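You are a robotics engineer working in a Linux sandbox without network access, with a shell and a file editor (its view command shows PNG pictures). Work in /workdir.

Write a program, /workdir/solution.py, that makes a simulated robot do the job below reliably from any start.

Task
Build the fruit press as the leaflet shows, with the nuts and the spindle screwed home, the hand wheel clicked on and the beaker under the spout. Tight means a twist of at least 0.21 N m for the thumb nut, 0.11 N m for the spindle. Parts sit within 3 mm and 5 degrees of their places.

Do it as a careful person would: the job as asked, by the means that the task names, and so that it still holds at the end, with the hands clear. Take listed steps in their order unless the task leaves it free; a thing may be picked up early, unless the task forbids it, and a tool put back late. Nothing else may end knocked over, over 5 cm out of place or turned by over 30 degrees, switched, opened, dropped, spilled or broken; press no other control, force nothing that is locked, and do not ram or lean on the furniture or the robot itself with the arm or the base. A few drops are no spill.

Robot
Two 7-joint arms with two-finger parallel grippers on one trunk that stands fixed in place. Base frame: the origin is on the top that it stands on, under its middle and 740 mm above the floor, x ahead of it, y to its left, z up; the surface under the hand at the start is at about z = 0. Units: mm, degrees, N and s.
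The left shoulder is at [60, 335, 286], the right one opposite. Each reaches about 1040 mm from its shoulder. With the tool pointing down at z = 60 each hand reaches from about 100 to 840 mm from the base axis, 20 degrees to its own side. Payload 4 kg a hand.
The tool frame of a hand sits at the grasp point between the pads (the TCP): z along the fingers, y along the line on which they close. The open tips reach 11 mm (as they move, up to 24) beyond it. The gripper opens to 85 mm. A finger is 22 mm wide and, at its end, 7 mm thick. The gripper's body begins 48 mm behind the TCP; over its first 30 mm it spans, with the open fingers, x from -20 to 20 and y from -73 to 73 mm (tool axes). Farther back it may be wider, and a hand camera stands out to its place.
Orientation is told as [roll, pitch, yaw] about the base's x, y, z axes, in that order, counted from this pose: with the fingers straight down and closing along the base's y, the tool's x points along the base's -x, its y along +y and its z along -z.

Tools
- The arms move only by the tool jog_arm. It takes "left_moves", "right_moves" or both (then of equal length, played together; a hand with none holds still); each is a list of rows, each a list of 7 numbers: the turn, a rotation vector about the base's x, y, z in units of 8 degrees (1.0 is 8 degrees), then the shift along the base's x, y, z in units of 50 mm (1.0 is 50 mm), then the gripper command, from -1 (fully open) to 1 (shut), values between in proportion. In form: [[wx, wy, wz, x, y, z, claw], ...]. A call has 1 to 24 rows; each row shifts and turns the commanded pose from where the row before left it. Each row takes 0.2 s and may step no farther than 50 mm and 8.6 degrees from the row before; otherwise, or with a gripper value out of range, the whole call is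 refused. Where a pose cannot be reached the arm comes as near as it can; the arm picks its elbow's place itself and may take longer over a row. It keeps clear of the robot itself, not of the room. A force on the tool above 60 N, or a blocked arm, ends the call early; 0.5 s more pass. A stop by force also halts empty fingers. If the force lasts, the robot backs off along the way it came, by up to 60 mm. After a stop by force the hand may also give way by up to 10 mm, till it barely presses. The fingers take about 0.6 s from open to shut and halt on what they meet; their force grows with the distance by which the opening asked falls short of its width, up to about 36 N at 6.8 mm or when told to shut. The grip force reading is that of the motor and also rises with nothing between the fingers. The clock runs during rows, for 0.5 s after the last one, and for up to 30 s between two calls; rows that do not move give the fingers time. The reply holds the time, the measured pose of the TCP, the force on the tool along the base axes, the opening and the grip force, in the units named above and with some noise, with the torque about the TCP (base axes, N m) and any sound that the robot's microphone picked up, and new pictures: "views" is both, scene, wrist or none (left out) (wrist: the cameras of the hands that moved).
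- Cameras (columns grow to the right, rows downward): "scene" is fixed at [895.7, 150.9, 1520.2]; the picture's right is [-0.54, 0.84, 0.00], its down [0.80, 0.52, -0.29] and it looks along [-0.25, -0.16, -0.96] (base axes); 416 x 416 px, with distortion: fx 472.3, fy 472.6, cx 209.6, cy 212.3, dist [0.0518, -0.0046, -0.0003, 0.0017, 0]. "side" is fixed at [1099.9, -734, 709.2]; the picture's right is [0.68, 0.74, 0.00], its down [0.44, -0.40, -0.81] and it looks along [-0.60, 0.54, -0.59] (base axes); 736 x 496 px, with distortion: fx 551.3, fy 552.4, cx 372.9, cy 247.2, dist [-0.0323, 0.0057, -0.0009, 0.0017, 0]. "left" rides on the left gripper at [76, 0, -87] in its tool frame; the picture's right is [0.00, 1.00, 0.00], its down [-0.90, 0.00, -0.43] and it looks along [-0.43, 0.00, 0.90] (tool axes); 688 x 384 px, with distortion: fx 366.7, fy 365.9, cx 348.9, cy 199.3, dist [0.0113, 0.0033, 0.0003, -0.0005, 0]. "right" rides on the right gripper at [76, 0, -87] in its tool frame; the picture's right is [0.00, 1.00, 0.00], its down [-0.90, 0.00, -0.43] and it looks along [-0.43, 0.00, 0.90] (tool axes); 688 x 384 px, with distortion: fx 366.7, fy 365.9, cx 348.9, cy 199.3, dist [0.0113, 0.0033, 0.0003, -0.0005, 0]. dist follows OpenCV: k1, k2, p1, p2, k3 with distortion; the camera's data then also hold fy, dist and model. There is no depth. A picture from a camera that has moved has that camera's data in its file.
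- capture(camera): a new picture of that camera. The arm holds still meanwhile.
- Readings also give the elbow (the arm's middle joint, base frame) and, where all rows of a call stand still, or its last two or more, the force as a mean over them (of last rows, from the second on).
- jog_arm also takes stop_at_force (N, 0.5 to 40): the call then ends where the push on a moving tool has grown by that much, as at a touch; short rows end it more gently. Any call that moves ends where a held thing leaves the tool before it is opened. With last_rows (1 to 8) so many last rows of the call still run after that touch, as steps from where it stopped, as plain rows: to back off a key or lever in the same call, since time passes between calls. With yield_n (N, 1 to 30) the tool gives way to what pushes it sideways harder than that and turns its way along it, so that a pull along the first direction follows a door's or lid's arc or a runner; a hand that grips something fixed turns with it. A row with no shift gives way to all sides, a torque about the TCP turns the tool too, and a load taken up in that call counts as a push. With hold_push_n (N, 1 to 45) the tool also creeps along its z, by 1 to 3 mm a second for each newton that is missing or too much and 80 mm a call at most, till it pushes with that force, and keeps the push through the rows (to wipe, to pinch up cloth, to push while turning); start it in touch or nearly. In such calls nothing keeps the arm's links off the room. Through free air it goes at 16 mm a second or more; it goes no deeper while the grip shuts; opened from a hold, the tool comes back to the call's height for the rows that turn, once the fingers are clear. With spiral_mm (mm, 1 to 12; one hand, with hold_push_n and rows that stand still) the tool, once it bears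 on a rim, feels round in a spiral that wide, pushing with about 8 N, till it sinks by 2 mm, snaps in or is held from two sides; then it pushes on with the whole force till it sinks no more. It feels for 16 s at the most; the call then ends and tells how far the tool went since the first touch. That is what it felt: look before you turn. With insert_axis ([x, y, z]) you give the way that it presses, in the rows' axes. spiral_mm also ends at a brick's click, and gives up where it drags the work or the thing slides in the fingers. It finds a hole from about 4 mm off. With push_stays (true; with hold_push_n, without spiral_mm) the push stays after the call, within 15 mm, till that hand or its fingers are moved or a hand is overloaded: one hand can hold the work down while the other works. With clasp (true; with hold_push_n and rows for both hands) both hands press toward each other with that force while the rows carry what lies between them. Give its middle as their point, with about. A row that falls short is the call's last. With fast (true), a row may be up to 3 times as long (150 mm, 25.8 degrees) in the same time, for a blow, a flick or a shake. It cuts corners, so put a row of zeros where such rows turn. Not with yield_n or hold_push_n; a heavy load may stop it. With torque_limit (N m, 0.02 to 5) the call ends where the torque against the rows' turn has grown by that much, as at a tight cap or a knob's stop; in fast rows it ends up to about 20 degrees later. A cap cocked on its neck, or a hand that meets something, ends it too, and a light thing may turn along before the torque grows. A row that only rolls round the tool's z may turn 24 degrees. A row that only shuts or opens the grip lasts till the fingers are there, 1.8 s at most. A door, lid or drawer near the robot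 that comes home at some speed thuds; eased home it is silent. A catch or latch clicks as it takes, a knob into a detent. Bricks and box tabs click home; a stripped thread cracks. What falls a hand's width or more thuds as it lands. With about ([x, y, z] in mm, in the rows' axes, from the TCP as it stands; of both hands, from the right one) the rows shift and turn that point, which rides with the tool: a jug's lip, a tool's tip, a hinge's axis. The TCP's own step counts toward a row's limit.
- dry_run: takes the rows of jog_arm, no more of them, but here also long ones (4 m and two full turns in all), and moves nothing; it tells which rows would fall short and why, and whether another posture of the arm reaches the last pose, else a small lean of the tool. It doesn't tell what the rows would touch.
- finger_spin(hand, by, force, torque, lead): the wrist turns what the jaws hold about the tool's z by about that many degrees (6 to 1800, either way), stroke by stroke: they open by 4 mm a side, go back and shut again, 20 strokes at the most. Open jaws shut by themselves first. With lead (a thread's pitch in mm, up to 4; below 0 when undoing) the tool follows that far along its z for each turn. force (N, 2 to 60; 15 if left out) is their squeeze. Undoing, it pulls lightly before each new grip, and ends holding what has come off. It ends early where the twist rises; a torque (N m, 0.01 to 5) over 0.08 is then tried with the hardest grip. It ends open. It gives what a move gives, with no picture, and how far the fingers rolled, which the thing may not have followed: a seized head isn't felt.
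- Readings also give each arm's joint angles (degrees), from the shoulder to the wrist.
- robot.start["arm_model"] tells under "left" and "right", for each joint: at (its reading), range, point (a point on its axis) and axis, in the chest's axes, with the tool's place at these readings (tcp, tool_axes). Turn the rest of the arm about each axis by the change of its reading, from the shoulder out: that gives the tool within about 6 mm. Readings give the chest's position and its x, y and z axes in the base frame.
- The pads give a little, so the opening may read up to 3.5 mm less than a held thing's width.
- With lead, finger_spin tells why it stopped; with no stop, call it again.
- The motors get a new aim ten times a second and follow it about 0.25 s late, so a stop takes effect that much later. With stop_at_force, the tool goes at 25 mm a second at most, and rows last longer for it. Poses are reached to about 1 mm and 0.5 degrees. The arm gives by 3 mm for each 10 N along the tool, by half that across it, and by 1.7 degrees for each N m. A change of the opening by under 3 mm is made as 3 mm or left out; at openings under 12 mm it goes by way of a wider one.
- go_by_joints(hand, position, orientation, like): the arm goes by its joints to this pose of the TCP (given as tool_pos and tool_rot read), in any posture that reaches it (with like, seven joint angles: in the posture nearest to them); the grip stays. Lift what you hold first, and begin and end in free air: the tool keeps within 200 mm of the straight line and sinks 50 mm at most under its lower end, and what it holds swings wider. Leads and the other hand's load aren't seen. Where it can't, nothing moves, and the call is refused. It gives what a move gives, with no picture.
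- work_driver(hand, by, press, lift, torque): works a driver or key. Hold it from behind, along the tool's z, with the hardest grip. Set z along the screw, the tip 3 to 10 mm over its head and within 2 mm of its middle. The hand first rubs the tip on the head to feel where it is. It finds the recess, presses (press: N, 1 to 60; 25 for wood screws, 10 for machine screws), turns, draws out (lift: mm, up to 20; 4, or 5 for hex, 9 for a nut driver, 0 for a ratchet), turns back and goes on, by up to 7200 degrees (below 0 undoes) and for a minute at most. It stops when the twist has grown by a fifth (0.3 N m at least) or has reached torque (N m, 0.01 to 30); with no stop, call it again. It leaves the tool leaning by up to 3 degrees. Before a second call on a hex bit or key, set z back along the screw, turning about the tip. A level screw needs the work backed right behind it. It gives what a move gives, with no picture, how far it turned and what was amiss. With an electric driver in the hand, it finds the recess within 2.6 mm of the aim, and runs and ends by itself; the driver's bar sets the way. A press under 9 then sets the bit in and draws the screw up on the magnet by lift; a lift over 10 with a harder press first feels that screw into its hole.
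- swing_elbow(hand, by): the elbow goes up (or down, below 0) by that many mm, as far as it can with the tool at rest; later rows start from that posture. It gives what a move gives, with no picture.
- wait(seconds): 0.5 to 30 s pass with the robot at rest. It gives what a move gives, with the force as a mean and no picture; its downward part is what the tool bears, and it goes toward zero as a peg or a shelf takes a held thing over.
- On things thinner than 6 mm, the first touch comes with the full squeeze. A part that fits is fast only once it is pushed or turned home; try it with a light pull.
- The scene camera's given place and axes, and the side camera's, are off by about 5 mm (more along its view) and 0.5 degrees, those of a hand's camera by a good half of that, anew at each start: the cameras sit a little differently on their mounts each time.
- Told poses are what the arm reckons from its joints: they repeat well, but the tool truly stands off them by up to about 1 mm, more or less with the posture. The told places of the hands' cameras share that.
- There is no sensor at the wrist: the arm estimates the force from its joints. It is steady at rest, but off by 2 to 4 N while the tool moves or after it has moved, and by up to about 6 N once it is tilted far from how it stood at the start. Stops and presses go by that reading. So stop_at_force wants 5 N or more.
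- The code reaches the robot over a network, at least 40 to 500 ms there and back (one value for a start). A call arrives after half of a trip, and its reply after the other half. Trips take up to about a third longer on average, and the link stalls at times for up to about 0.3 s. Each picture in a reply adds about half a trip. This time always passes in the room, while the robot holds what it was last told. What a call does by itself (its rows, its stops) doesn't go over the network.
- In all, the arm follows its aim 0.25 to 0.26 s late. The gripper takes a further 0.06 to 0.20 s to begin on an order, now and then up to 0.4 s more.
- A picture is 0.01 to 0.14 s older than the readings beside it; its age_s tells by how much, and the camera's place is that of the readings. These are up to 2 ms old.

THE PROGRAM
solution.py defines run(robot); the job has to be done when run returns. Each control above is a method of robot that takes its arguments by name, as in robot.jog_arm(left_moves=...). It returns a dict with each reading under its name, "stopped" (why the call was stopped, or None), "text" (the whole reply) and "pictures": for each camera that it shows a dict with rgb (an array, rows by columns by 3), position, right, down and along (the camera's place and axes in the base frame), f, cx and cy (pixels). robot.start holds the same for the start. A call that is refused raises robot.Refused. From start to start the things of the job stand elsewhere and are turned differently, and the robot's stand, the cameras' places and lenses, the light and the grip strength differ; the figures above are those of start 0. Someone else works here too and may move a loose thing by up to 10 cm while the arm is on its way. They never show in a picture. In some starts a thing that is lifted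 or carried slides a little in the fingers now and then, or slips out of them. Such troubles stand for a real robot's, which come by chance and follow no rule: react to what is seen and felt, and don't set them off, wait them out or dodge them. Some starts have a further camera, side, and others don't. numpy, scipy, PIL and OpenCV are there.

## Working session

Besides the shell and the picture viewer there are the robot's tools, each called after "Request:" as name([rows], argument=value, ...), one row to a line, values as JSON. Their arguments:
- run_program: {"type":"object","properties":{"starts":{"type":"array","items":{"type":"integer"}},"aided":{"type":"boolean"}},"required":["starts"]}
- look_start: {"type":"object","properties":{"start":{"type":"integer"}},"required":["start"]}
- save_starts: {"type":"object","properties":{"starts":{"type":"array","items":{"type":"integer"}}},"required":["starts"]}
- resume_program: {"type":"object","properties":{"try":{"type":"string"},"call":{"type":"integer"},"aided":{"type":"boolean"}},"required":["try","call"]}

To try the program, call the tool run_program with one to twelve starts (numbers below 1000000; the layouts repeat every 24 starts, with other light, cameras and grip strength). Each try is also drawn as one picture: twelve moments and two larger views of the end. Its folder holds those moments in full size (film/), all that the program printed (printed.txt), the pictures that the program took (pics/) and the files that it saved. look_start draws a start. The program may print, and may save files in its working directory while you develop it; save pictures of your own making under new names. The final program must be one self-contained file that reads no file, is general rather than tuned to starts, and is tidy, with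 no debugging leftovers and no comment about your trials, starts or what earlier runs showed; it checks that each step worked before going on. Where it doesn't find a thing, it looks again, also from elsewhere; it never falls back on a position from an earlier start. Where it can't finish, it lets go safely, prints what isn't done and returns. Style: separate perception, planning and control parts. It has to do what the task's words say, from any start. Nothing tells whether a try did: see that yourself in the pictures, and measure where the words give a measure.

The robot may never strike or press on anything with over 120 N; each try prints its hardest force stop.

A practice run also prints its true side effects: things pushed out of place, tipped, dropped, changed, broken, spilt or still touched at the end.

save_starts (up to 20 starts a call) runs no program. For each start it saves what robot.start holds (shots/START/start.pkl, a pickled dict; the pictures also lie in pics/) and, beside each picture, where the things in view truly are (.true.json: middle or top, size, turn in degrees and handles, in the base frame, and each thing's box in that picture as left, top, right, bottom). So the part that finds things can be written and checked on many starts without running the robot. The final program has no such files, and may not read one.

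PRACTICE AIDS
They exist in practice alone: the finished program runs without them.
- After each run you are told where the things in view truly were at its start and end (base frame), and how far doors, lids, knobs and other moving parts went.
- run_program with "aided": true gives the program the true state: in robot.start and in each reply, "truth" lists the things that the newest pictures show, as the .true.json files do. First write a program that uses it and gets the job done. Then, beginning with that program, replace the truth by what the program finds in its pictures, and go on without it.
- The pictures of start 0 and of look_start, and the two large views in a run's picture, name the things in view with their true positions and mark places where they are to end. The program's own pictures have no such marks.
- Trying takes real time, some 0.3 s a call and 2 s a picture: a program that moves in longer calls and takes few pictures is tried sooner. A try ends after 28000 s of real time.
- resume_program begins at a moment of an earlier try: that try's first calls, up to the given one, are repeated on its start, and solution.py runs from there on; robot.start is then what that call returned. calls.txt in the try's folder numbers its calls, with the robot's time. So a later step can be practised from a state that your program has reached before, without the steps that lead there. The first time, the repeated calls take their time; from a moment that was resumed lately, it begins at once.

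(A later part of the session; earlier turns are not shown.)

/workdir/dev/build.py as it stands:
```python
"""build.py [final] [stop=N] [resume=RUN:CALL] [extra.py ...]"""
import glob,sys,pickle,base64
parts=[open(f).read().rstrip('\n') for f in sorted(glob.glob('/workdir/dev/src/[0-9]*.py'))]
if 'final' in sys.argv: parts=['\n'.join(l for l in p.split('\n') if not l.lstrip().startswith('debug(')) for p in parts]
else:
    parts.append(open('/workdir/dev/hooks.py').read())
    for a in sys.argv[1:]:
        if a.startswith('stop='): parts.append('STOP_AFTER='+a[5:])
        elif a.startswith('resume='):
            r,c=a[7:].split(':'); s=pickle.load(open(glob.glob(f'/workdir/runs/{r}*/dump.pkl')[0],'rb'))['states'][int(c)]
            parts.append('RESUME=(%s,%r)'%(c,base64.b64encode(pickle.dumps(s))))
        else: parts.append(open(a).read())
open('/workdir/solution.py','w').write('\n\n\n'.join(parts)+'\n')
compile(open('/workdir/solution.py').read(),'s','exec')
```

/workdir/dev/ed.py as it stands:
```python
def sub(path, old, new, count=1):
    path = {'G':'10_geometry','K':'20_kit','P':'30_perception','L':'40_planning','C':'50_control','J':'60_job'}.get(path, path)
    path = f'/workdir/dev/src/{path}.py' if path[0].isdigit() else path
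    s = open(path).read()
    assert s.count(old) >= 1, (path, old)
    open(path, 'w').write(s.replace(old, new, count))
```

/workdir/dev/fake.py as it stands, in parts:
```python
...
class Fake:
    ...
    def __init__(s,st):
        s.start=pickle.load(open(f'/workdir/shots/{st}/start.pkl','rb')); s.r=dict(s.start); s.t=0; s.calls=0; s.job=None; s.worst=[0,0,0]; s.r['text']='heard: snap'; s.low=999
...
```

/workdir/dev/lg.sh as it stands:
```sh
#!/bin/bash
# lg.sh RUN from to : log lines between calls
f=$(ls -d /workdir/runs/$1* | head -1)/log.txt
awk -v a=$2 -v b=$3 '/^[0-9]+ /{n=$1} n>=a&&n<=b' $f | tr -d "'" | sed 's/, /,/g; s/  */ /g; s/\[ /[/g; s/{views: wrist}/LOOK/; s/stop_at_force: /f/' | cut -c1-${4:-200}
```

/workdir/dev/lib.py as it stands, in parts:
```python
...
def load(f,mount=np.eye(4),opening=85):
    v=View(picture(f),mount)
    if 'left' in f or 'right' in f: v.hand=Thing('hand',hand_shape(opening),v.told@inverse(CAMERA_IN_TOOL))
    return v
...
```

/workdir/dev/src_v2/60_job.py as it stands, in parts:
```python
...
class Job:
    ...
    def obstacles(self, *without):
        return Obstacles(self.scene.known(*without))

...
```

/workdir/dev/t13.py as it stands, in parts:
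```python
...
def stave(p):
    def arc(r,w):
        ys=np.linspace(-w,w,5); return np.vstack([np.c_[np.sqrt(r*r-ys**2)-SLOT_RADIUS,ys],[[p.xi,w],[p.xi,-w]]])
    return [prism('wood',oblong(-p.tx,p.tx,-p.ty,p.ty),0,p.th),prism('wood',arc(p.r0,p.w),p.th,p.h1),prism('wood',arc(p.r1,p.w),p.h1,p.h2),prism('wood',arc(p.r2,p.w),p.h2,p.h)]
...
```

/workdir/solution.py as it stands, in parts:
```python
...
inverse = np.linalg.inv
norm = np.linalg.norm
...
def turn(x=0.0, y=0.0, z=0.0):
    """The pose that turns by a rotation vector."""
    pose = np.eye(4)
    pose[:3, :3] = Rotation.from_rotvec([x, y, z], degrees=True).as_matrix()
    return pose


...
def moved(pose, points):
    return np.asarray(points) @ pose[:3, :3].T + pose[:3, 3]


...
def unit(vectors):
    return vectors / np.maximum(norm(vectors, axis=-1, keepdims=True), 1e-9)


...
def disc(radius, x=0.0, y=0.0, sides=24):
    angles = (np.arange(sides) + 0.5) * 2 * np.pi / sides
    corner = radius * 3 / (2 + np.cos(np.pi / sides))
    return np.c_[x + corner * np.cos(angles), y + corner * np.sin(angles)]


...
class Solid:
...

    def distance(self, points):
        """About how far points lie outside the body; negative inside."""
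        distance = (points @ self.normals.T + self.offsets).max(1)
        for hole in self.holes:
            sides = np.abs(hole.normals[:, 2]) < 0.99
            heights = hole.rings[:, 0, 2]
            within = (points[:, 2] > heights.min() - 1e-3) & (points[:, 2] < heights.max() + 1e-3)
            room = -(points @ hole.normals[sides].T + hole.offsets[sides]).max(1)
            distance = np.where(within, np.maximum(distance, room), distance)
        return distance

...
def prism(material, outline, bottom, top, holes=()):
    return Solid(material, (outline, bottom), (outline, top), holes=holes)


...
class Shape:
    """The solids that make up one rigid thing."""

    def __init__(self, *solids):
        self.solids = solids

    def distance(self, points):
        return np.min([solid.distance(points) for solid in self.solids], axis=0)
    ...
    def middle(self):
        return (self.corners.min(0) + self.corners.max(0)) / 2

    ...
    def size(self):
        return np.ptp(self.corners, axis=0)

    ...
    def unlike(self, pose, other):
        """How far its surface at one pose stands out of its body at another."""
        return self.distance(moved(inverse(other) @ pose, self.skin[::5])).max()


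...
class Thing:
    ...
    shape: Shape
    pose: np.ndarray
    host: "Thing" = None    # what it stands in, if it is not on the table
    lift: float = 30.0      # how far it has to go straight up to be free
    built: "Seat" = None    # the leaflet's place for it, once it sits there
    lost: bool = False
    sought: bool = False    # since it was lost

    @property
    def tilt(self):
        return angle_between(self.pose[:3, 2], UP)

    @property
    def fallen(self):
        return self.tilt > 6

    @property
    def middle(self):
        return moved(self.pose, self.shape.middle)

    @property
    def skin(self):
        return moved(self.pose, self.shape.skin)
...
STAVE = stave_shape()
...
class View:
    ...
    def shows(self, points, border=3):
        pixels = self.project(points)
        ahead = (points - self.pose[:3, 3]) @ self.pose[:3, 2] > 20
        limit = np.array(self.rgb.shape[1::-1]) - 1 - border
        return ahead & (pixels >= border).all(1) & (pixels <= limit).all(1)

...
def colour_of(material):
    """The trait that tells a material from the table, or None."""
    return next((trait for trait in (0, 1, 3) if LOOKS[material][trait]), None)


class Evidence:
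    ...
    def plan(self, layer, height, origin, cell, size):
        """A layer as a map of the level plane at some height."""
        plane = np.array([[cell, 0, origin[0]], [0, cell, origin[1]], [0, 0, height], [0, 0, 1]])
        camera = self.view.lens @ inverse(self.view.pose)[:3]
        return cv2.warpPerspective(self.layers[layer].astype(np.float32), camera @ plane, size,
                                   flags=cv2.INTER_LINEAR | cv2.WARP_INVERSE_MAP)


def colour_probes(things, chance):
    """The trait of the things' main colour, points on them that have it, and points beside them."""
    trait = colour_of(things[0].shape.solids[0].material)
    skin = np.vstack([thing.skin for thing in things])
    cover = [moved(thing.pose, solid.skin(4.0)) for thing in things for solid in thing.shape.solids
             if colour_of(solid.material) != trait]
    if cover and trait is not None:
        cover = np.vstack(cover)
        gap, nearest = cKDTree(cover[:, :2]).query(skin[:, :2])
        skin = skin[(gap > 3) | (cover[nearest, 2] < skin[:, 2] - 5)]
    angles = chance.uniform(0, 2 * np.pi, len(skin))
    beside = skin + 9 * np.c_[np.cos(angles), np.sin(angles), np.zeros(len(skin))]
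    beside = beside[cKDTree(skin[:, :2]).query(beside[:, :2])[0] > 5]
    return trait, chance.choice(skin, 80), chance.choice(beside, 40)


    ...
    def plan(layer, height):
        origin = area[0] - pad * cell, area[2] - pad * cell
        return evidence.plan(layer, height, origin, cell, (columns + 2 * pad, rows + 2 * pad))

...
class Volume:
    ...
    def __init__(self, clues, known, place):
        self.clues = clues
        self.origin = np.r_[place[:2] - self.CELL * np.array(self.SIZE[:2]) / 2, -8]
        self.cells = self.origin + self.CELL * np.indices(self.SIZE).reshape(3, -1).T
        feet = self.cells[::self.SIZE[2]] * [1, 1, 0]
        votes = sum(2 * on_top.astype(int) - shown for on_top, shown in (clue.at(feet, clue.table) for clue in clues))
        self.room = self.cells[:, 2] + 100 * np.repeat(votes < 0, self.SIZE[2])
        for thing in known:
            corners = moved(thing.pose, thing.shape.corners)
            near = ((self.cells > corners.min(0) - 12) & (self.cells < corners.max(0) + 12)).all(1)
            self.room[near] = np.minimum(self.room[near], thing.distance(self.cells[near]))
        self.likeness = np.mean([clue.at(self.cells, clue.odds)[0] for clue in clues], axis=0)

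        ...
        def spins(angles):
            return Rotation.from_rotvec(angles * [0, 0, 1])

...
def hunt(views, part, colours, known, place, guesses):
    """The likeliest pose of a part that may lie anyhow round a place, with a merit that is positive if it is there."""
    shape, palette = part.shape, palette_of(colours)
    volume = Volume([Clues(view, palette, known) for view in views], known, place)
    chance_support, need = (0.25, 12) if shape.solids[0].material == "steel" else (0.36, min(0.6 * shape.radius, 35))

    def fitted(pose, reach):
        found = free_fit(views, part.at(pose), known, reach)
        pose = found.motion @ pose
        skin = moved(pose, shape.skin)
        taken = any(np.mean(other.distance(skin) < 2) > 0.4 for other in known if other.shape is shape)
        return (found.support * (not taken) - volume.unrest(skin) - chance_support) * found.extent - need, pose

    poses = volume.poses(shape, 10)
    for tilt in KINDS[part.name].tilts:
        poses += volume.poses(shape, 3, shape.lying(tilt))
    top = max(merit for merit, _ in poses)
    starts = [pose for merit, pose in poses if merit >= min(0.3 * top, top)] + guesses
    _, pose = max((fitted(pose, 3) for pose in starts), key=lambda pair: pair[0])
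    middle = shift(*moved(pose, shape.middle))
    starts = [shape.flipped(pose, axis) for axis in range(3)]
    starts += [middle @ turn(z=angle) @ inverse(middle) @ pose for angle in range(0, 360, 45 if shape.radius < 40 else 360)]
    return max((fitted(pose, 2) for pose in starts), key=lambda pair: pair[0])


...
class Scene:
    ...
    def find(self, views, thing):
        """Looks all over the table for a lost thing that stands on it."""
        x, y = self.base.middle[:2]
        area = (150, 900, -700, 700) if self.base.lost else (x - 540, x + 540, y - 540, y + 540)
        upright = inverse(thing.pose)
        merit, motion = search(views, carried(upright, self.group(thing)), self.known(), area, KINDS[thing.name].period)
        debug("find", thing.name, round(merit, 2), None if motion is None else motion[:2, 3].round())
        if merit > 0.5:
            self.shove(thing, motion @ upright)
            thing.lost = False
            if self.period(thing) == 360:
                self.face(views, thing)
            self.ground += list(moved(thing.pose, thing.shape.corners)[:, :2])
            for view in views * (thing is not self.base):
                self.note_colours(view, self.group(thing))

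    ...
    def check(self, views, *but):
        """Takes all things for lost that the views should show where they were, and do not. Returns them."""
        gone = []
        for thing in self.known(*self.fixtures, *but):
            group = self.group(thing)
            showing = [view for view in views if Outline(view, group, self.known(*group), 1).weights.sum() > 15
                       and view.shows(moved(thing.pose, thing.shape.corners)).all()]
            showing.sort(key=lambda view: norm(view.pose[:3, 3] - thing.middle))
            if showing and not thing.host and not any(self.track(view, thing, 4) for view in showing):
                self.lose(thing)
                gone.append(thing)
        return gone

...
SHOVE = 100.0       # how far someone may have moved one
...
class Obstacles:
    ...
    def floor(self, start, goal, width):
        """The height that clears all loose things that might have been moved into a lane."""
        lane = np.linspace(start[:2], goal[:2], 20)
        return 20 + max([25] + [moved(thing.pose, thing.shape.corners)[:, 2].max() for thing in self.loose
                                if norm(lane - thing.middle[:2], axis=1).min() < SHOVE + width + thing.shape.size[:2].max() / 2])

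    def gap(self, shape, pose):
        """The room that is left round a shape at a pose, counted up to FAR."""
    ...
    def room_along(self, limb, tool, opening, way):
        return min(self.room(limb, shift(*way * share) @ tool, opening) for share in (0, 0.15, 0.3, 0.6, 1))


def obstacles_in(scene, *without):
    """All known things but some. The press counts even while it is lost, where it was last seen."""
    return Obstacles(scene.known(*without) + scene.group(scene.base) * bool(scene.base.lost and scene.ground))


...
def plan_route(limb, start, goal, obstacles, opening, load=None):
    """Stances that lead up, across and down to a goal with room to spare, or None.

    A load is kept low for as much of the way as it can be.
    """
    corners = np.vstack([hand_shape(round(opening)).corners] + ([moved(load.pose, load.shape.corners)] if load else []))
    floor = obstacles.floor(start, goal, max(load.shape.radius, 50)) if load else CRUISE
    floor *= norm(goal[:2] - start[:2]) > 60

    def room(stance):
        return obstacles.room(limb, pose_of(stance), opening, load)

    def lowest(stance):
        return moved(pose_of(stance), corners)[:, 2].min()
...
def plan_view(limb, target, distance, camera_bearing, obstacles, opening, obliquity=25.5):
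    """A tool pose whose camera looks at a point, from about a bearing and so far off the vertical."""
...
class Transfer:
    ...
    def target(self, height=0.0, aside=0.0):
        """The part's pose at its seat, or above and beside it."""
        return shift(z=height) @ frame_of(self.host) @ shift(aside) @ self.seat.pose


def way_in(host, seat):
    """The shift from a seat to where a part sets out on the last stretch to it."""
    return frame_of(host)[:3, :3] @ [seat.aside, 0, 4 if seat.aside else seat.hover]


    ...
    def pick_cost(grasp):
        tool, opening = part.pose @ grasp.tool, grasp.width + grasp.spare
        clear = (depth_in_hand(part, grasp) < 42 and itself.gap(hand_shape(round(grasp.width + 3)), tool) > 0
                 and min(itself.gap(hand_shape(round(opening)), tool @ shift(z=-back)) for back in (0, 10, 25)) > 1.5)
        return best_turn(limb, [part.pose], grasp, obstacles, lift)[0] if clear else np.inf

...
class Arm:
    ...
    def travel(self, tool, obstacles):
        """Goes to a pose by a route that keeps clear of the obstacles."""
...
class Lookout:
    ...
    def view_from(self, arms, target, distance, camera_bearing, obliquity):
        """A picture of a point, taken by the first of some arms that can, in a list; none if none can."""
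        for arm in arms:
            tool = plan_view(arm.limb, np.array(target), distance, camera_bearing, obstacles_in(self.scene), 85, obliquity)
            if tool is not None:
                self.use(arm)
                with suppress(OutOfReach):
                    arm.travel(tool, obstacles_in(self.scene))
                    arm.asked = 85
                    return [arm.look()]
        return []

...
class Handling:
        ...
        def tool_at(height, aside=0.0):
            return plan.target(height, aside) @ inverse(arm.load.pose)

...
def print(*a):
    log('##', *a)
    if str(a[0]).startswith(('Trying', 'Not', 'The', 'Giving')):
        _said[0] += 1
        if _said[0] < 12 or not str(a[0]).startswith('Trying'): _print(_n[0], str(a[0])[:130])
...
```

```bash
cd /workdir/dev; ./lg.sh 019_start96 0 400 200 | grep -av "fit#"
```

```text
wall 17:21:42 cameras [left]
==== step 15 wheel TRANSFER at call 324 cpu 3
325 t1496 l jog18 p[390.4,585.2,379.7] r[-0.1,-0.1,180.0] F[2.1,-2.1,1.9] w39.2 J -174 -29 -100 75 -29 98 68
326 t1498 l jog4 p[390.3,584.4,399.9] r[-0.2,0.0,180.0] F[1.0,0.1,-0.3] w39.2 J -175 -30 -98 72 -30 102 68
327 t1505 l go_0 {position: [390.1,585.1,380.0],orientation: [0.0,0.0,180.0],like: [0,15,0,90,0,75,0]} p[390.4,584.4,379.9] r[-0.2,-0.1,180.0] F[0.8,-0.7,1.4] w39.2 J -39 14 -2 77 1 89 37
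## PLAN wheel right 0.62 57.5 0.0 base
328 t1511 r jog24 p[177.4,220.6,339.5] r[-0.1,-0.1,-133.2] F[-0.6,1.3,3.0] w85.2 J 65 40 -34 48 21 96 -42
329 t1514 r jog7 p[176.8,220.8,96.5] r[-0.1,-0.1,-133.2] F[0.2,1.4,2.9] w85.2 J 62 50 -30 77 26 60 -50
330 t1515 r jog1 LOOK p[176.8,220.5,96.5] r[-0.1,0.0,-133.2] F[0.1,1.2,3.0] w85.2 J 62 50 -30 77 26 60 -50
331 t1516 r jog4 p[175.6,218.0,58.1] r[-0.1,-0.2,-132.2] F[-1.1,2.4,2.0] w71.2 J 62 52 -29 79 28 55 -50
332 t1518 r jog1 LOOK p[175.6,218.0,58.5] r[-0.1,-0.2,-132.2] F[-1.1,2.3,2.2] w71.2 J 62 52 -29 79 28 55 -50
333 t1520 r jog7 {f9} p[175.7,219.4,27.3] r[0.0,0.2,-132.1] F[-0.7,1.9,1.0] w71.2 J 63 55 -29 80 30 52 -52
334 t1522 r jog1 p[176.5,219.8,27.8] r[0.0,0.2,-132.1] F[-0.7,2.1,1.0] w57.2 J 63 55 -29 80 30 52 -52
## grip wheel 57.2
335 t1524 r jog6 {f20} p[176.6,219.2,57.8] r[0.0,0.3,-132.2] F[-0.6,0.8,0.0] w57.2 J 62 53 -30 80 29 55 -51
336 t1531 r jog24 p[258.7,90.7,280.4] r[0.1,0.2,-145.7] F[-0.2,0.4,-0.1] w57.2 J 43 26 -34 82 15 76 -44
337 t1535 r jog17 p[382.3,-100.7,349.2] r[0.4,0.4,-166.3] F[-1.8,1.5,-0.2] w57.2 J 15 13 -26 85 6 83 -28
338 t1536 r jog1 LOOK p[382.1,-100.2,349.0] r[0.0,0.1,-166.3] F[-1.5,1.2,-0.5] w57.2 J 15 13 -26 85 6 83 -28
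339 t1541 r jog6 p[383.2,-99.8,309.1] r[0.0,0.1,-166.3] F[0.9,0.0,2.2] w57.2 J 15 14 -26 91 7 76 -28
340 t1544 r jog10 {f7} p[383.1,-99.9,290.5] r[0.5,0.4,-166.3] F[-1.0,0.9,4.1] w57.2 J 16 15 -26 94 8 73 -29
## touched -1.7
341 t1546 r jog8 {f30} p[384.1,-99.9,283.1] r[0.5,1.0,-166.6] F[1.3,3.3,-1.6] w56.8 STOP8: force heard: snap J 16 15 -26 95 8 71 -30
342 t1547 r jog1 p[384.1,-99.9,283.1] r[0.4,0.6,-166.7] F[2.6,2.4,-2.0] w56.8 J 16 15 -26 95 8 71 -30
343 t1549 r jog1 p[384.1,-100.0,283.0] r[0.5,0.6,-166.7] F[-0.8,0.9,2.1] w71.5 J 16 15 -26 95 8 71 -30
344 t1551 r jog5 p[382.4,-100.0,320.2] r[0.5,0.7,-166.7] F[-1.8,1.0,0.2] w71.5 J 16 14 -26 90 7 77 -29
345 t1553 r jog4 p[381.5,-100.4,359.1] r[-0.2,-0.1,-166.2] F[-1.1,1.6,-0.3] w71.5 J 15 13 -26 83 5 85 -27
346 t1554 r jog1 LOOK p[381.6,-100.4,358.7] r[-0.2,-0.2,-166.2] F[-1.1,1.7,-0.2] w71.5 J 15 13 -26 83 5 85 -27
## seated wheel True [0.2 0.2 -0.1] [0.4 -0.7 1.2]
==== step 16 beaker TRANSFER at call 346 cpu 9
## PLAN beaker right 1.22 45 1.13 base
347 t1567 r jog17 p[493.4,104.8,104.1] r[-0.2,-17.1,-134.8] F[-0.4,0.1,1.6] w77.5 J 40 71 -25 27 22 102 -6
348 t1568 r jog1 LOOK p[493.5,104.8,104.4] r[-0.2,-17.0,-134.8] F[-0.4,0.0,1.6] w77.5 J 40 71 -25 27 22 102 -6
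349 t1570 r jog4 p[481.6,88.6,77.0] r[-0.2,-17.2,-134.7] F[-2.3,-0.3,1.0] w57.5 J 38 68 -26 40 22 93 -8
350 t1571 r jog1 LOOK p[481.4,88.8,77.0] r[-0.2,-17.2,-134.7] F[-2.3,-0.2,1.0] w57.5 J 38 68 -26 40 22 93 -8
351 t1573 r jog8 {f9} p[466.3,74.9,47.3] r[0.4,-17.2,-134.9] F[-0.9,1.0,1.2] w57.5 J 36 66 -25 49 22 85 -11
352 t1575 r jog1 p[466.2,75.2,47.5] r[0.4,-17.2,-135.4] F[-1.0,0.8,0.3] w46.5 J 36 66 -25 49 22 85 -11
## grip beaker 46.5
353 t1578 r jog6 {f20} p[466.5,74.8,77.2] r[0.4,-17.2,-135.3] F[-1.4,0.4,0.3] w46.5 J 36 64 -25 48 21 88 -11
354 t1584 r jog24 p[480.7,-4.7,144.9] r[0.5,-17.2,-136.4] F[-0.3,0.6,2.3] w46.5 J 28 54 -27 58 21 89 -8
355 t1586 r jog4 p[480.3,-5.0,84.2] r[0.5,-17.2,-136.4] F[0.6,1.1,0.2] w46.5 J 28 58 -26 62 22 82 -8
356 t1586 r jog1 LOOK p[480.5,-4.8,84.6] r[0.5,-17.1,-136.4] F[0.6,1.1,0.3] w46.5 J 28 58 -26 62 22 82 -8
357 t1589 r jog6 p[479.6,-7.2,63.4] r[0.5,-17.7,-136.9] F[-1.4,-0.1,1.5] w46.5 J 28 60 -25 63 22 80 -9
358 t1591 r jog6 {f8} p[462.3,-23.0,63.8] r[0.5,-17.6,-136.9] F[1.2,-0.2,1.2] w46.5 J 26 57 -25 70 22 76 -10
359 t1593 r jog5 {f7} p[462.6,-23.6,59.3] r[0.5,-17.1,-136.9] F[-1.5,0.0,0.2] w46.5 STOP5: force J 26 57 -25 71 22 75 -10
## touched 1.0
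360 t1594 r jog1 p[462.6,-23.7,59.2] r[0.5,-17.1,-136.9] F[-1.5,-0.1,0.0] w56.8 J 26 57 -25 71 22 75 -10
361 t1596 r jog5 p[476.7,-9.3,87.7] r[0.4,-17.1,-136.9] F[-0.2,-0.2,1.7] w56.8 J 27 57 -25 64 21 81 -9
362 t1598 r jog4 p[491.9,4.9,116.8] r[-0.1,-17.1,-136.7] F[-0.9,-0.3,-1.1] w56.8 J 28 58 -25 56 20 88 -7
363 t1599 r jog1 LOOK p[491.9,5.0,116.8] r[-0.1,-17.1,-136.7] F[-0.9,-0.2,-0.9] w56.8 J 28 58 -25 56 20 88 -7
## seated beaker True [0.6 -0.1 1. ] [0.2 -0.3 -0. ]
364 t1605 r jog24 p[392.0,-570.8,379.9] r[-0.1,-0.2,-178.7] F[-0.4,0.8,1.6] w56.8 J -38 13 -2 78 0 89 37
365 t1606 r jog1 p[389.7,-584.8,380.1] r[0.0,-0.3,-180.0] F[0.1,2.4,0.4] w56.8 J -41 14 -4 76 1 90 37
## The press is built.
wall 17:25:28
```

View /workdir/runs/019_start96/film.png

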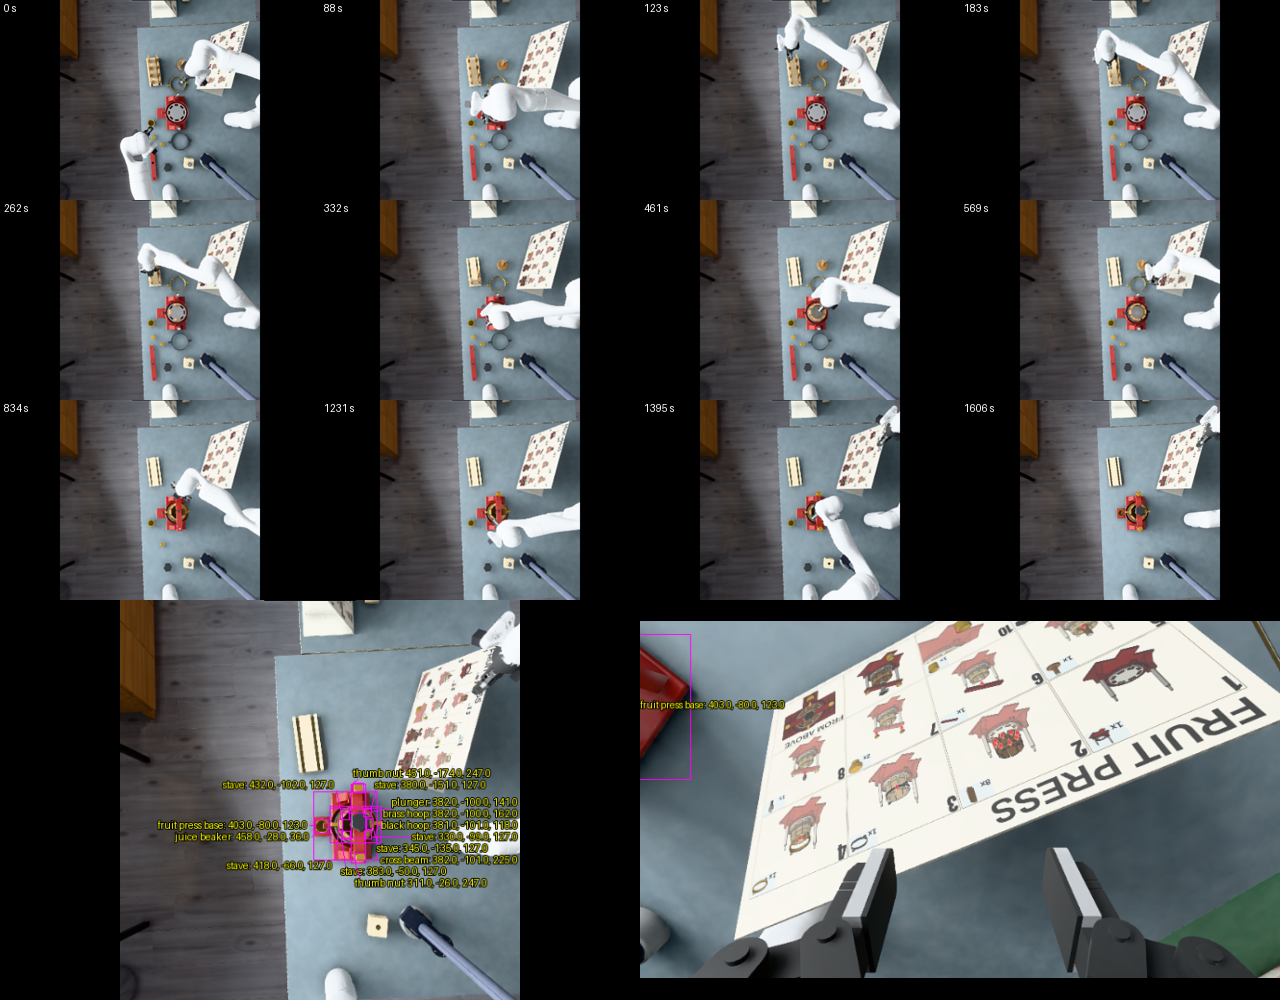

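```bash
cd /workdir/dev; python3 build.py final; cp /workdir/solution.py /tmp/final.py; wc /tmp/final.py; awk 'length>120{print FILENAME": "FNR": "length}' /tmp/final.py | wc -l;  awk 'length>120{print FNR": "$0}' /tmp/final.py; python3 -m pyflakes /tmp/final.py; python3 - <<'E'
import ast,re,collections
s=open('/tmp/final.py').read(); t=ast.parse(s)
words=collections.Counter(re.findall(r'[A-Za-z_]\w*',s))
names=set()
for n in ast.walk(t):
    if isinstance(n,(ast.FunctionDef,ast.ClassDef)): names.add(n.name)
    if isinstance(n,ast.Name) and isinstance(n.ctx,ast.Store): names.add(n.id)
    if isinstance(n,ast.Attribute) and isinstance(n.ctx,ast.Store): names.add(n.attr)
    if isinstance(n,ast.alias): names.add(n.asname or n.name)
print([n for n in names if words[n]<2])
for f in ast.walk(t):
    if isinstance(f,ast.FunctionDef):
        st={n.id for n in ast.walk(f) if isinstance(n,ast.Name) and isinstance(n.ctx,ast.Store)}|{a.arg for a in f.args.args}
        ld={n.id for n in ast.walk(f) if isinstance(n,ast.Name) and isinstance(n.ctx,ast.Load)}
        u=st-ld-{'_','self'}
        if u: print(f.name,u)
E
```

```text
  2483  14203 120399 /tmp/final.py
16
228:         return unit(np.transpose([self.distance(points + step) - self.distance(points - step) for step in np.eye(3) / 2]))
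364: ROBOT = Shape(prism("robot", disc(55), 0, 45), prism("robot", disc(48), 45, 150), prism("robot", disc(28, -5), 150, 900),
1023:             trial = (rotations * Rotation.from_rotvec(twists / levers) if free else spins(twists / shape.radius) * rotations,
1065:     starts += [middle @ turn(z=angle) @ inverse(middle) @ pose for angle in range(0, 360, 45 if shape.radius < 40 else 360)]
1175:         if found.support < {"steel": 0.25, "enamel": 0.33}.get(thing.shape.solids[0].material, 0.42) or found.extent < 15:
1185:         best = np.argmax([(found.support - (0.3 if swing else 0.2)) * found.extent for found, swing in zip(fits, swings)])
1273:                 if found.extent > 80 and (found.support < 0.42 or STAVE.unlike(found.motion @ stave.pose, stave.pose) > 5):
1372:                                 if norm(lane - thing.middle[:2], axis=1).min() < SHOVE + width + thing.shape.size[:2].max() / 2])
1394:         return min(room, self.gap(load.shape, tool @ load.pose), moved(tool @ load.pose, load.shape.corners)[:, 2].min())
1543:     return None if place is None else Transfer(cost, limb, part, grasp, host, replace(seat, pose=inverse(frame) @ place))
1667:         for cost, grasp, rest, settled, seats in sorted(usable, key=lambda option: option[0] + pick_cost(option[1]))[:12]:
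1670:                 after = replace(part, pose=plan.target() @ inverse(rest) @ settled, host=plan.host, lift=plan.seat.hover)
2042:         return sorted(self.arms, key=lambda arm: norm(arm.limb.shoulder[:2] - point[:2]) + 200 * (arm.camera.mount is None))
2052:             tool = plan_view(arm.limb, np.array(target), distance, camera_bearing, obstacles_in(self.scene), 85, obliquity)
2087:         views = [view for side, scale, obliquity in ((0, 1.5, 0), (45, 1, 25), (135, 1, 25), (-135, 1, 25), (-45, 1, 25))
2267:             if obstacles_in(self.scene, self.part).room_along(arm.limb, tool_at(0), arm.opening, way_in(plan.host, seat)) < -1:
[]
python3.13: No module named pyflakes
```

```bash
cd /workdir/dev; cat > e9.py <<'E'
from ed import sub
sub('G','''        return unit(np.transpose([self.distance(points + step) - self.distance(points - step) for step in np.eye(3) / 2]))
''','''        slopes = [self.distance(points + step) - self.distance(points - step) for step in np.eye(3) / 2]
        return unit(np.transpose(slopes))
''')
sub('K','''ROBOT = Shape(prism("robot", disc(55), 0, 45), prism("robot", disc(48), 45, 150), prism("robot", disc(28, -5), 150, 900),
''','''ROBOT = Shape(prism("robot", disc(55), 0, 45), prism("robot", disc(48), 45, 150),
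              prism("robot", disc(28, -5), 150, 900),
''')
sub('P','''            trial = (rotations * Rotation.from_rotvec(twists / levers) if free else spins(twists / shape.radius) * rotations,
                     places + shifts * [0.5, 0.5, 0.5 * free])
''','''            if free:
                trial = rotations * Rotation.from_rotvec(twists / levers), places + shifts / 2
            else:
                trial = spins(twists / shape.radius) * rotations, places + shifts * [0.5, 0.5, 0]
''')
sub('P','''    starts += [middle @ turn(z=angle) @ inverse(middle) @ pose for angle in range(0, 360, 45 if shape.radius < 40 else 360)]
''','''    angles = range(0, 360, 45) if shape.radius < 40 else [0]
    starts += [middle @ turn(z=angle) @ inverse(middle) @ pose for angle in angles]
''')
sub('P','''        if found.support < {"steel": 0.25, "enamel": 0.33}.get(thing.shape.solids[0].material, 0.42) or found.extent < 15:
''','''        need = {"steel": 0.25, "enamel": 0.33}.get(thing.shape.material, 0.42)      # shiny things show less edge
        if found.support < need or found.extent < 15:
''')
sub('G','''    def __init__(self, *solids):
        self.solids = solids
''','''    def __init__(self, *solids):
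        self.solids = solids
        self.material = solids[0].material
''')
sub('P','colour_of(things[0].shape.solids[0].material)','colour_of(things[0].shape.material)')
sub('P','shape.solids[0].material == "steel"','shape.material == "steel"')
sub('P','''        best = np.argmax([(found.support - (0.3 if swing else 0.2)) * found.extent for found, swing in zip(fits, swings)])
''','''        best = np.argmax([(found.support - (0.3 if swing else 0.2)) * found.extent
                          for found, swing in zip(fits, swings)])
''')
sub('P','''                if found.extent > 80 and (found.support < 0.42 or STAVE.unlike(found.motion @ stave.pose, stave.pose) > 5):
''','''                displaced = STAVE.unlike(found.motion @ stave.pose, stave.pose) > 5
                if found.extent > 80 and (found.support < 0.42 or displaced):
''')
sub('L','''        return 20 + max([25] + [moved(thing.pose, thing.shape.corners)[:, 2].max() for thing in self.loose
                                if norm(lane - thing.middle[:2], axis=1).min() < SHOVE + width + thing.shape.size[:2].max() / 2])
''','''        near = [thing for thing in self.loose
                if norm(lane - thing.middle[:2], axis=1).min() < SHOVE + width + thing.shape.size[:2].max() / 2]
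        return 20 + max([25] + [thing.corners[:, 2].max() for thing in near])
''')
sub('G','''    def distance(self, points):
        return self.shape.distance(moved(inverse(self.pose), points))
''','''    @property
    def corners(self):
        return moved(self.pose, self.shape.corners)

    def distance(self, points):
        return self.shape.distance(moved(inverse(self.pose), points))
''')
sub('P','corners = moved(thing.pose, thing.shape.corners)','corners = thing.corners')
sub('P','list(moved(thing.pose, thing.shape.corners)[:, :2])','list(thing.corners[:, :2])')
sub('P','view.shows(moved(thing.pose, thing.shape.corners))','view.shows(thing.corners)')
sub('L','''        return min(room, self.gap(load.shape, tool @ load.pose), moved(tool @ load.pose, load.shape.corners)[:, 2].min())
''','''        return min(room, self.gap(load.shape, tool @ load.pose), moved(tool, load.corners)[:, 2].min())
''')
sub('L','([moved(load.pose, load.shape.corners)] if load else [])','([load.corners] if load else [])')
sub('L','''    return None if place is None else Transfer(cost, limb, part, grasp, host, replace(seat, pose=inverse(frame) @ place))
''','''    if place is None:
        return None
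    return Transfer(cost, limb, part, grasp, host, replace(seat, pose=inverse(frame) @ place))
''')
sub('L','''        for cost, grasp, rest, settled, seats in sorted(usable, key=lambda option: option[0] + pick_cost(option[1]))[:12]:
''','''        usable = sorted(usable, key=lambda option: option[0] + pick_cost(option[1]))
        for cost, grasp, rest, settled, seats in usable[:12]:
''')
sub('L','''                after = replace(part, pose=plan.target() @ inverse(rest) @ settled, host=plan.host, lift=plan.seat.hover)
''','''                pose = plan.target() @ inverse(rest) @ settled
                after = replace(part, pose=pose, host=plan.host, lift=plan.seat.hover)
''')
sub('J','''        return sorted(self.arms, key=lambda arm: norm(arm.limb.shoulder[:2] - point[:2]) + 200 * (arm.camera.mount is None))
''','''        return sorted(self.arms, key=lambda arm: norm(arm.limb.shoulder[:2] - point[:2])
                      + 200 * (arm.camera.mount is None))
''')
sub('J','''        for arm in arms:
            tool = plan_view(arm.limb, np.array(target), distance, camera_bearing, obstacles_in(self.scene), 85, obliquity)
''','''        obstacles = obstacles_in(self.scene)
        for arm in arms:
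            tool = plan_view(arm.limb, np.array(target), distance, camera_bearing, obstacles, 85, obliquity)
''')
sub('J','''                    arm.travel(tool, obstacles_in(self.scene))
''','''                    arm.travel(tool, obstacles)
''')
sub('J','''        views = [view for side, scale, obliquity in ((0, 1.5, 0), (45, 1, 25), (135, 1, 25), (-135, 1, 25), (-45, 1, 25))
''','''        viewpoints = [(0, 1.5, 0)] + [(side, 1, 25) for side in (45, 135, -135, -45)]
        views = [view for side, scale, obliquity in viewpoints
''')
sub('J','''            if obstacles_in(self.scene, self.part).room_along(arm.limb, tool_at(0), arm.opening, way_in(plan.host, seat)) < -1:
''','''            obstacles = obstacles_in(self.scene, self.part)
            if obstacles.room_along(arm.limb, tool_at(0), arm.opening, way_in(plan.host, seat)) < -1:
''')
E
python3 e9.py; python3 build.py final; awk 'length>120{print FNR": "$0}' /workdir/solution.py; cat mc.py; cat ex8.py; export OMP_NUM_THREADS=1; python3 fake.py 0 7
```

```text
"""Monte Carlo of recoveries with the kinematic stand-in: mc.py NAMES COUNT SEED"""
from fake import *
import lib
def prebuild(job,name,rng):
    S=job.scene; k=int(rng.choice([i for i,s in enumerate(STEPS) if s.name==name]))
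    for seat in STEPS[:k]:
        p=min((p for p in S.parts() if p.name==seat.name and not p.built),key=lambda p:norm(p.middle-S.base.middle)*(-1 if rng.random()<.3 else 1))
        p.pose,p.host,p.built,p.lift=S.base.pose@seat.pose,S.base,seat,seat.hover
    if name=='stave':
        # the stray is the last one left
        for seat in STEPS[k:7]:
            p=next(p for p in S.parts() if p.name==seat.name and not p.built); p.pose,p.host,p.built,p.lift=S.base.pose@seat.pose,S.base,seat,seat.hover
    if name=='nut' and k==12:
        seat=STEPS[12]; p=next(p for p in S.parts() if p.name==seat.name and not p.built); p.pose,p.host,p.built,p.lift=S.base.pose@seat.pose,S.base,seat,seat.hover
    return next(p for p in S.parts() if p.name==name and not p.built)
def case(name,seed):
    rng=np.random.default_rng(seed); st=int(rng.integers(24)); R,job=setup(st); S=job.scene; job.lookout.begin()
    part=prebuild(job,name,rng); kind=KINDS[name]; origin=part.middle; part.host=None; part.lift=30
    tilt=rng.choice([t for t in kind.tilts if t] or [0])
    while True:
        xy=origin[:2]+(S.base.middle[:2]-origin[:2])*rng.random()+rng.normal(size=2)*70
        pose=shift(*xy)@turn(z=rng.uniform(0,360))@kind.shape.lying(tilt)@turn(z=0 if kind.period>=180 else rng.uniform(0,360))
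        pose=shift(z=-moved(pose,kind.shape.corners)[:,2].min())@pose
        part.pose=pose; gap=min(obstacles_in(S,part).gap(part.shape,pose),min(t.distance(part.skin).min() for t in S.known(part)))
        if gap>0.3 and xy[0]<770: break
    n=len(S.open_steps()); t=time.time(); loc=moved(inverse(S.base.pose),part.middle)[:2].round(); ok=False
    for i in range(14):
        try: job.advance()
        except Trouble as e:
            R.out.append(f'!{e}')
            if 'no arm' in str(e): break
        if len(S.open_steps())<n: ok=True; break
    print('  ' if ok else '**',name,seed,'st',st,'tilt',tilt,'at',loc,'gap',round(gap),' '.join(o for o in R.out if not o.startswith(('cal','UNW'))),'cpu',round(time.time()-t),flush=True)
if __name__=='__main__':
    for name in sys.argv[1].split(','):
        for seed in range(int(sys.argv[3]),int(sys.argv[3])+int(sys.argv[2])): case(name.replace('_',' '),seed)
# ---- development only: drops parts on purpose
_drop = dict(k=None, steps=None, rng=None, jam=None)
_follow = Arm.follow
def _follow_and_drop(self, poses, **o):
    if self.load and _drop['k'] is not None:
        k = _drop['k']
        if k < len(poses):
            _drop['k'] = None
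            if k > 5: _follow(self, poses[:k - 4], **o); poses = poses[k - 4:]; k = 4
            chain = [self.aim] + poses[:k + 3]; rows = []; width = self.opening
            for i, (a, b) in enumerate(zip(chain, chain[1:])):
                off, r = step_between(a, b); off = off * min(1, 49.8 / max(norm(off), 1e-9)); r = r * min(1, 8.55 / max(norm(r), 1e-9))
                rows.append([*(r / 8), *(off / 50), 1 if i < k else 1 - 2 * min(width + 9, 85) / 85])
            rows += [[0] * 6 + [rows[-1][6]]] * 2
            self.link.call('jog_arm', **{self.side + '_moves': np.round(rows, 5).tolist()})
            for pose in chain: self.yaw = self.stance_of(pose)[5]
            self.aim = self.tool; self.asked = 0; self.hold()
            log('DROP', self.load.name, (self.tool @ self.load.pose)[:3, 3])
            return 'a drop was injected'
        _drop['k'] -= len(poses)
    return _follow(self, poses, **o)
Arm.follow = _follow_and_drop
_fetch = Handling.fetch
def _fetch_and_arm(self):
    if _drop['rng'] is None:
        rng = _drop['rng'] = np.random.default_rng(int(self.scene.base.pose[0, 3] * 100))
        _drop['steps'] = set(rng.permutation(8)[:DROPS[0]].tolist()) | set((8 + rng.permutation(9)[:DROPS[1]]).tolist()); _drop['jam'] = rng.choice([12, 13, 14, 0, 0, 0])
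        log('DROPS', sorted(_drop['steps']), 'jam', _drop['jam'])
    step = STEPS.index(self.scene.open_steps()[0]); _drop['k'] = None
    if self.plan.host is self.scene.base and step in _drop['steps']:
        _drop['steps'].discard(step); _drop['k'] = int(_drop['rng'].integers(3, 48))
    _fetch(self)
Handling.fetch = _fetch_and_arm
_screw = Handling.screw
def _screw_and_jam(self):
    _drop['k'] = None
    if STEPS.index(self.scene.open_steps()[0]) == _drop['jam']:
        _drop['jam'] = None; self.arm.load, self.part.pose = None, self.plan.target(self.seat.thread)
        self.arm.spin(480, self.seat.pitch, 0.3); raise Trouble('a jam was injected')
    _screw(self)
Handling.screw = _screw_and_jam
_build = Job.build
def _build_on(self):
    self.ACTIONS = 14
    for _ in range(4):
        try: return _build(self)
        except Failure as e:
            print('Giving up on a step:', e); self.leave(); S = self.scene; step = S.open_steps()[0]; Lookout.begin = lambda self: None
            if step.name in ('beam', 'spindle'): return
            part = min((t for t in S.things if t.name == step.name and not t.built), key=lambda t: (not t.lost, not t.fallen))
            if not part.lost: S.fixtures.append(replace(part))
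            part.pose, part.host, part.built, part.lost = S.base.pose @ step.pose, S.base, step, False
Job.build = _build_on
DROPS = 2, 4
0 cal5:base stRe10 stRe0 stR0 stR0 stR0 stR0 stR6 stR6 cal5:base blL6 brR6 plR0 beR0 nuR0 nuR0 spL0 whR0 beR17 | calls 245 t 623 [718. 107. 130.] cpu 39
7 cal5:base stLe30 stLe20 stL16 stL16 stL6 stL12 stL0 stL0 blL6 brL6 plL0 beL0 nuL0 nuL0 spL0 whL0 beL17 | calls 235 t 585 [721. 109. 128.] cpu 40
```

```bash
cd /workdir/dev; python3 build.py
```

```text
(no output)
```

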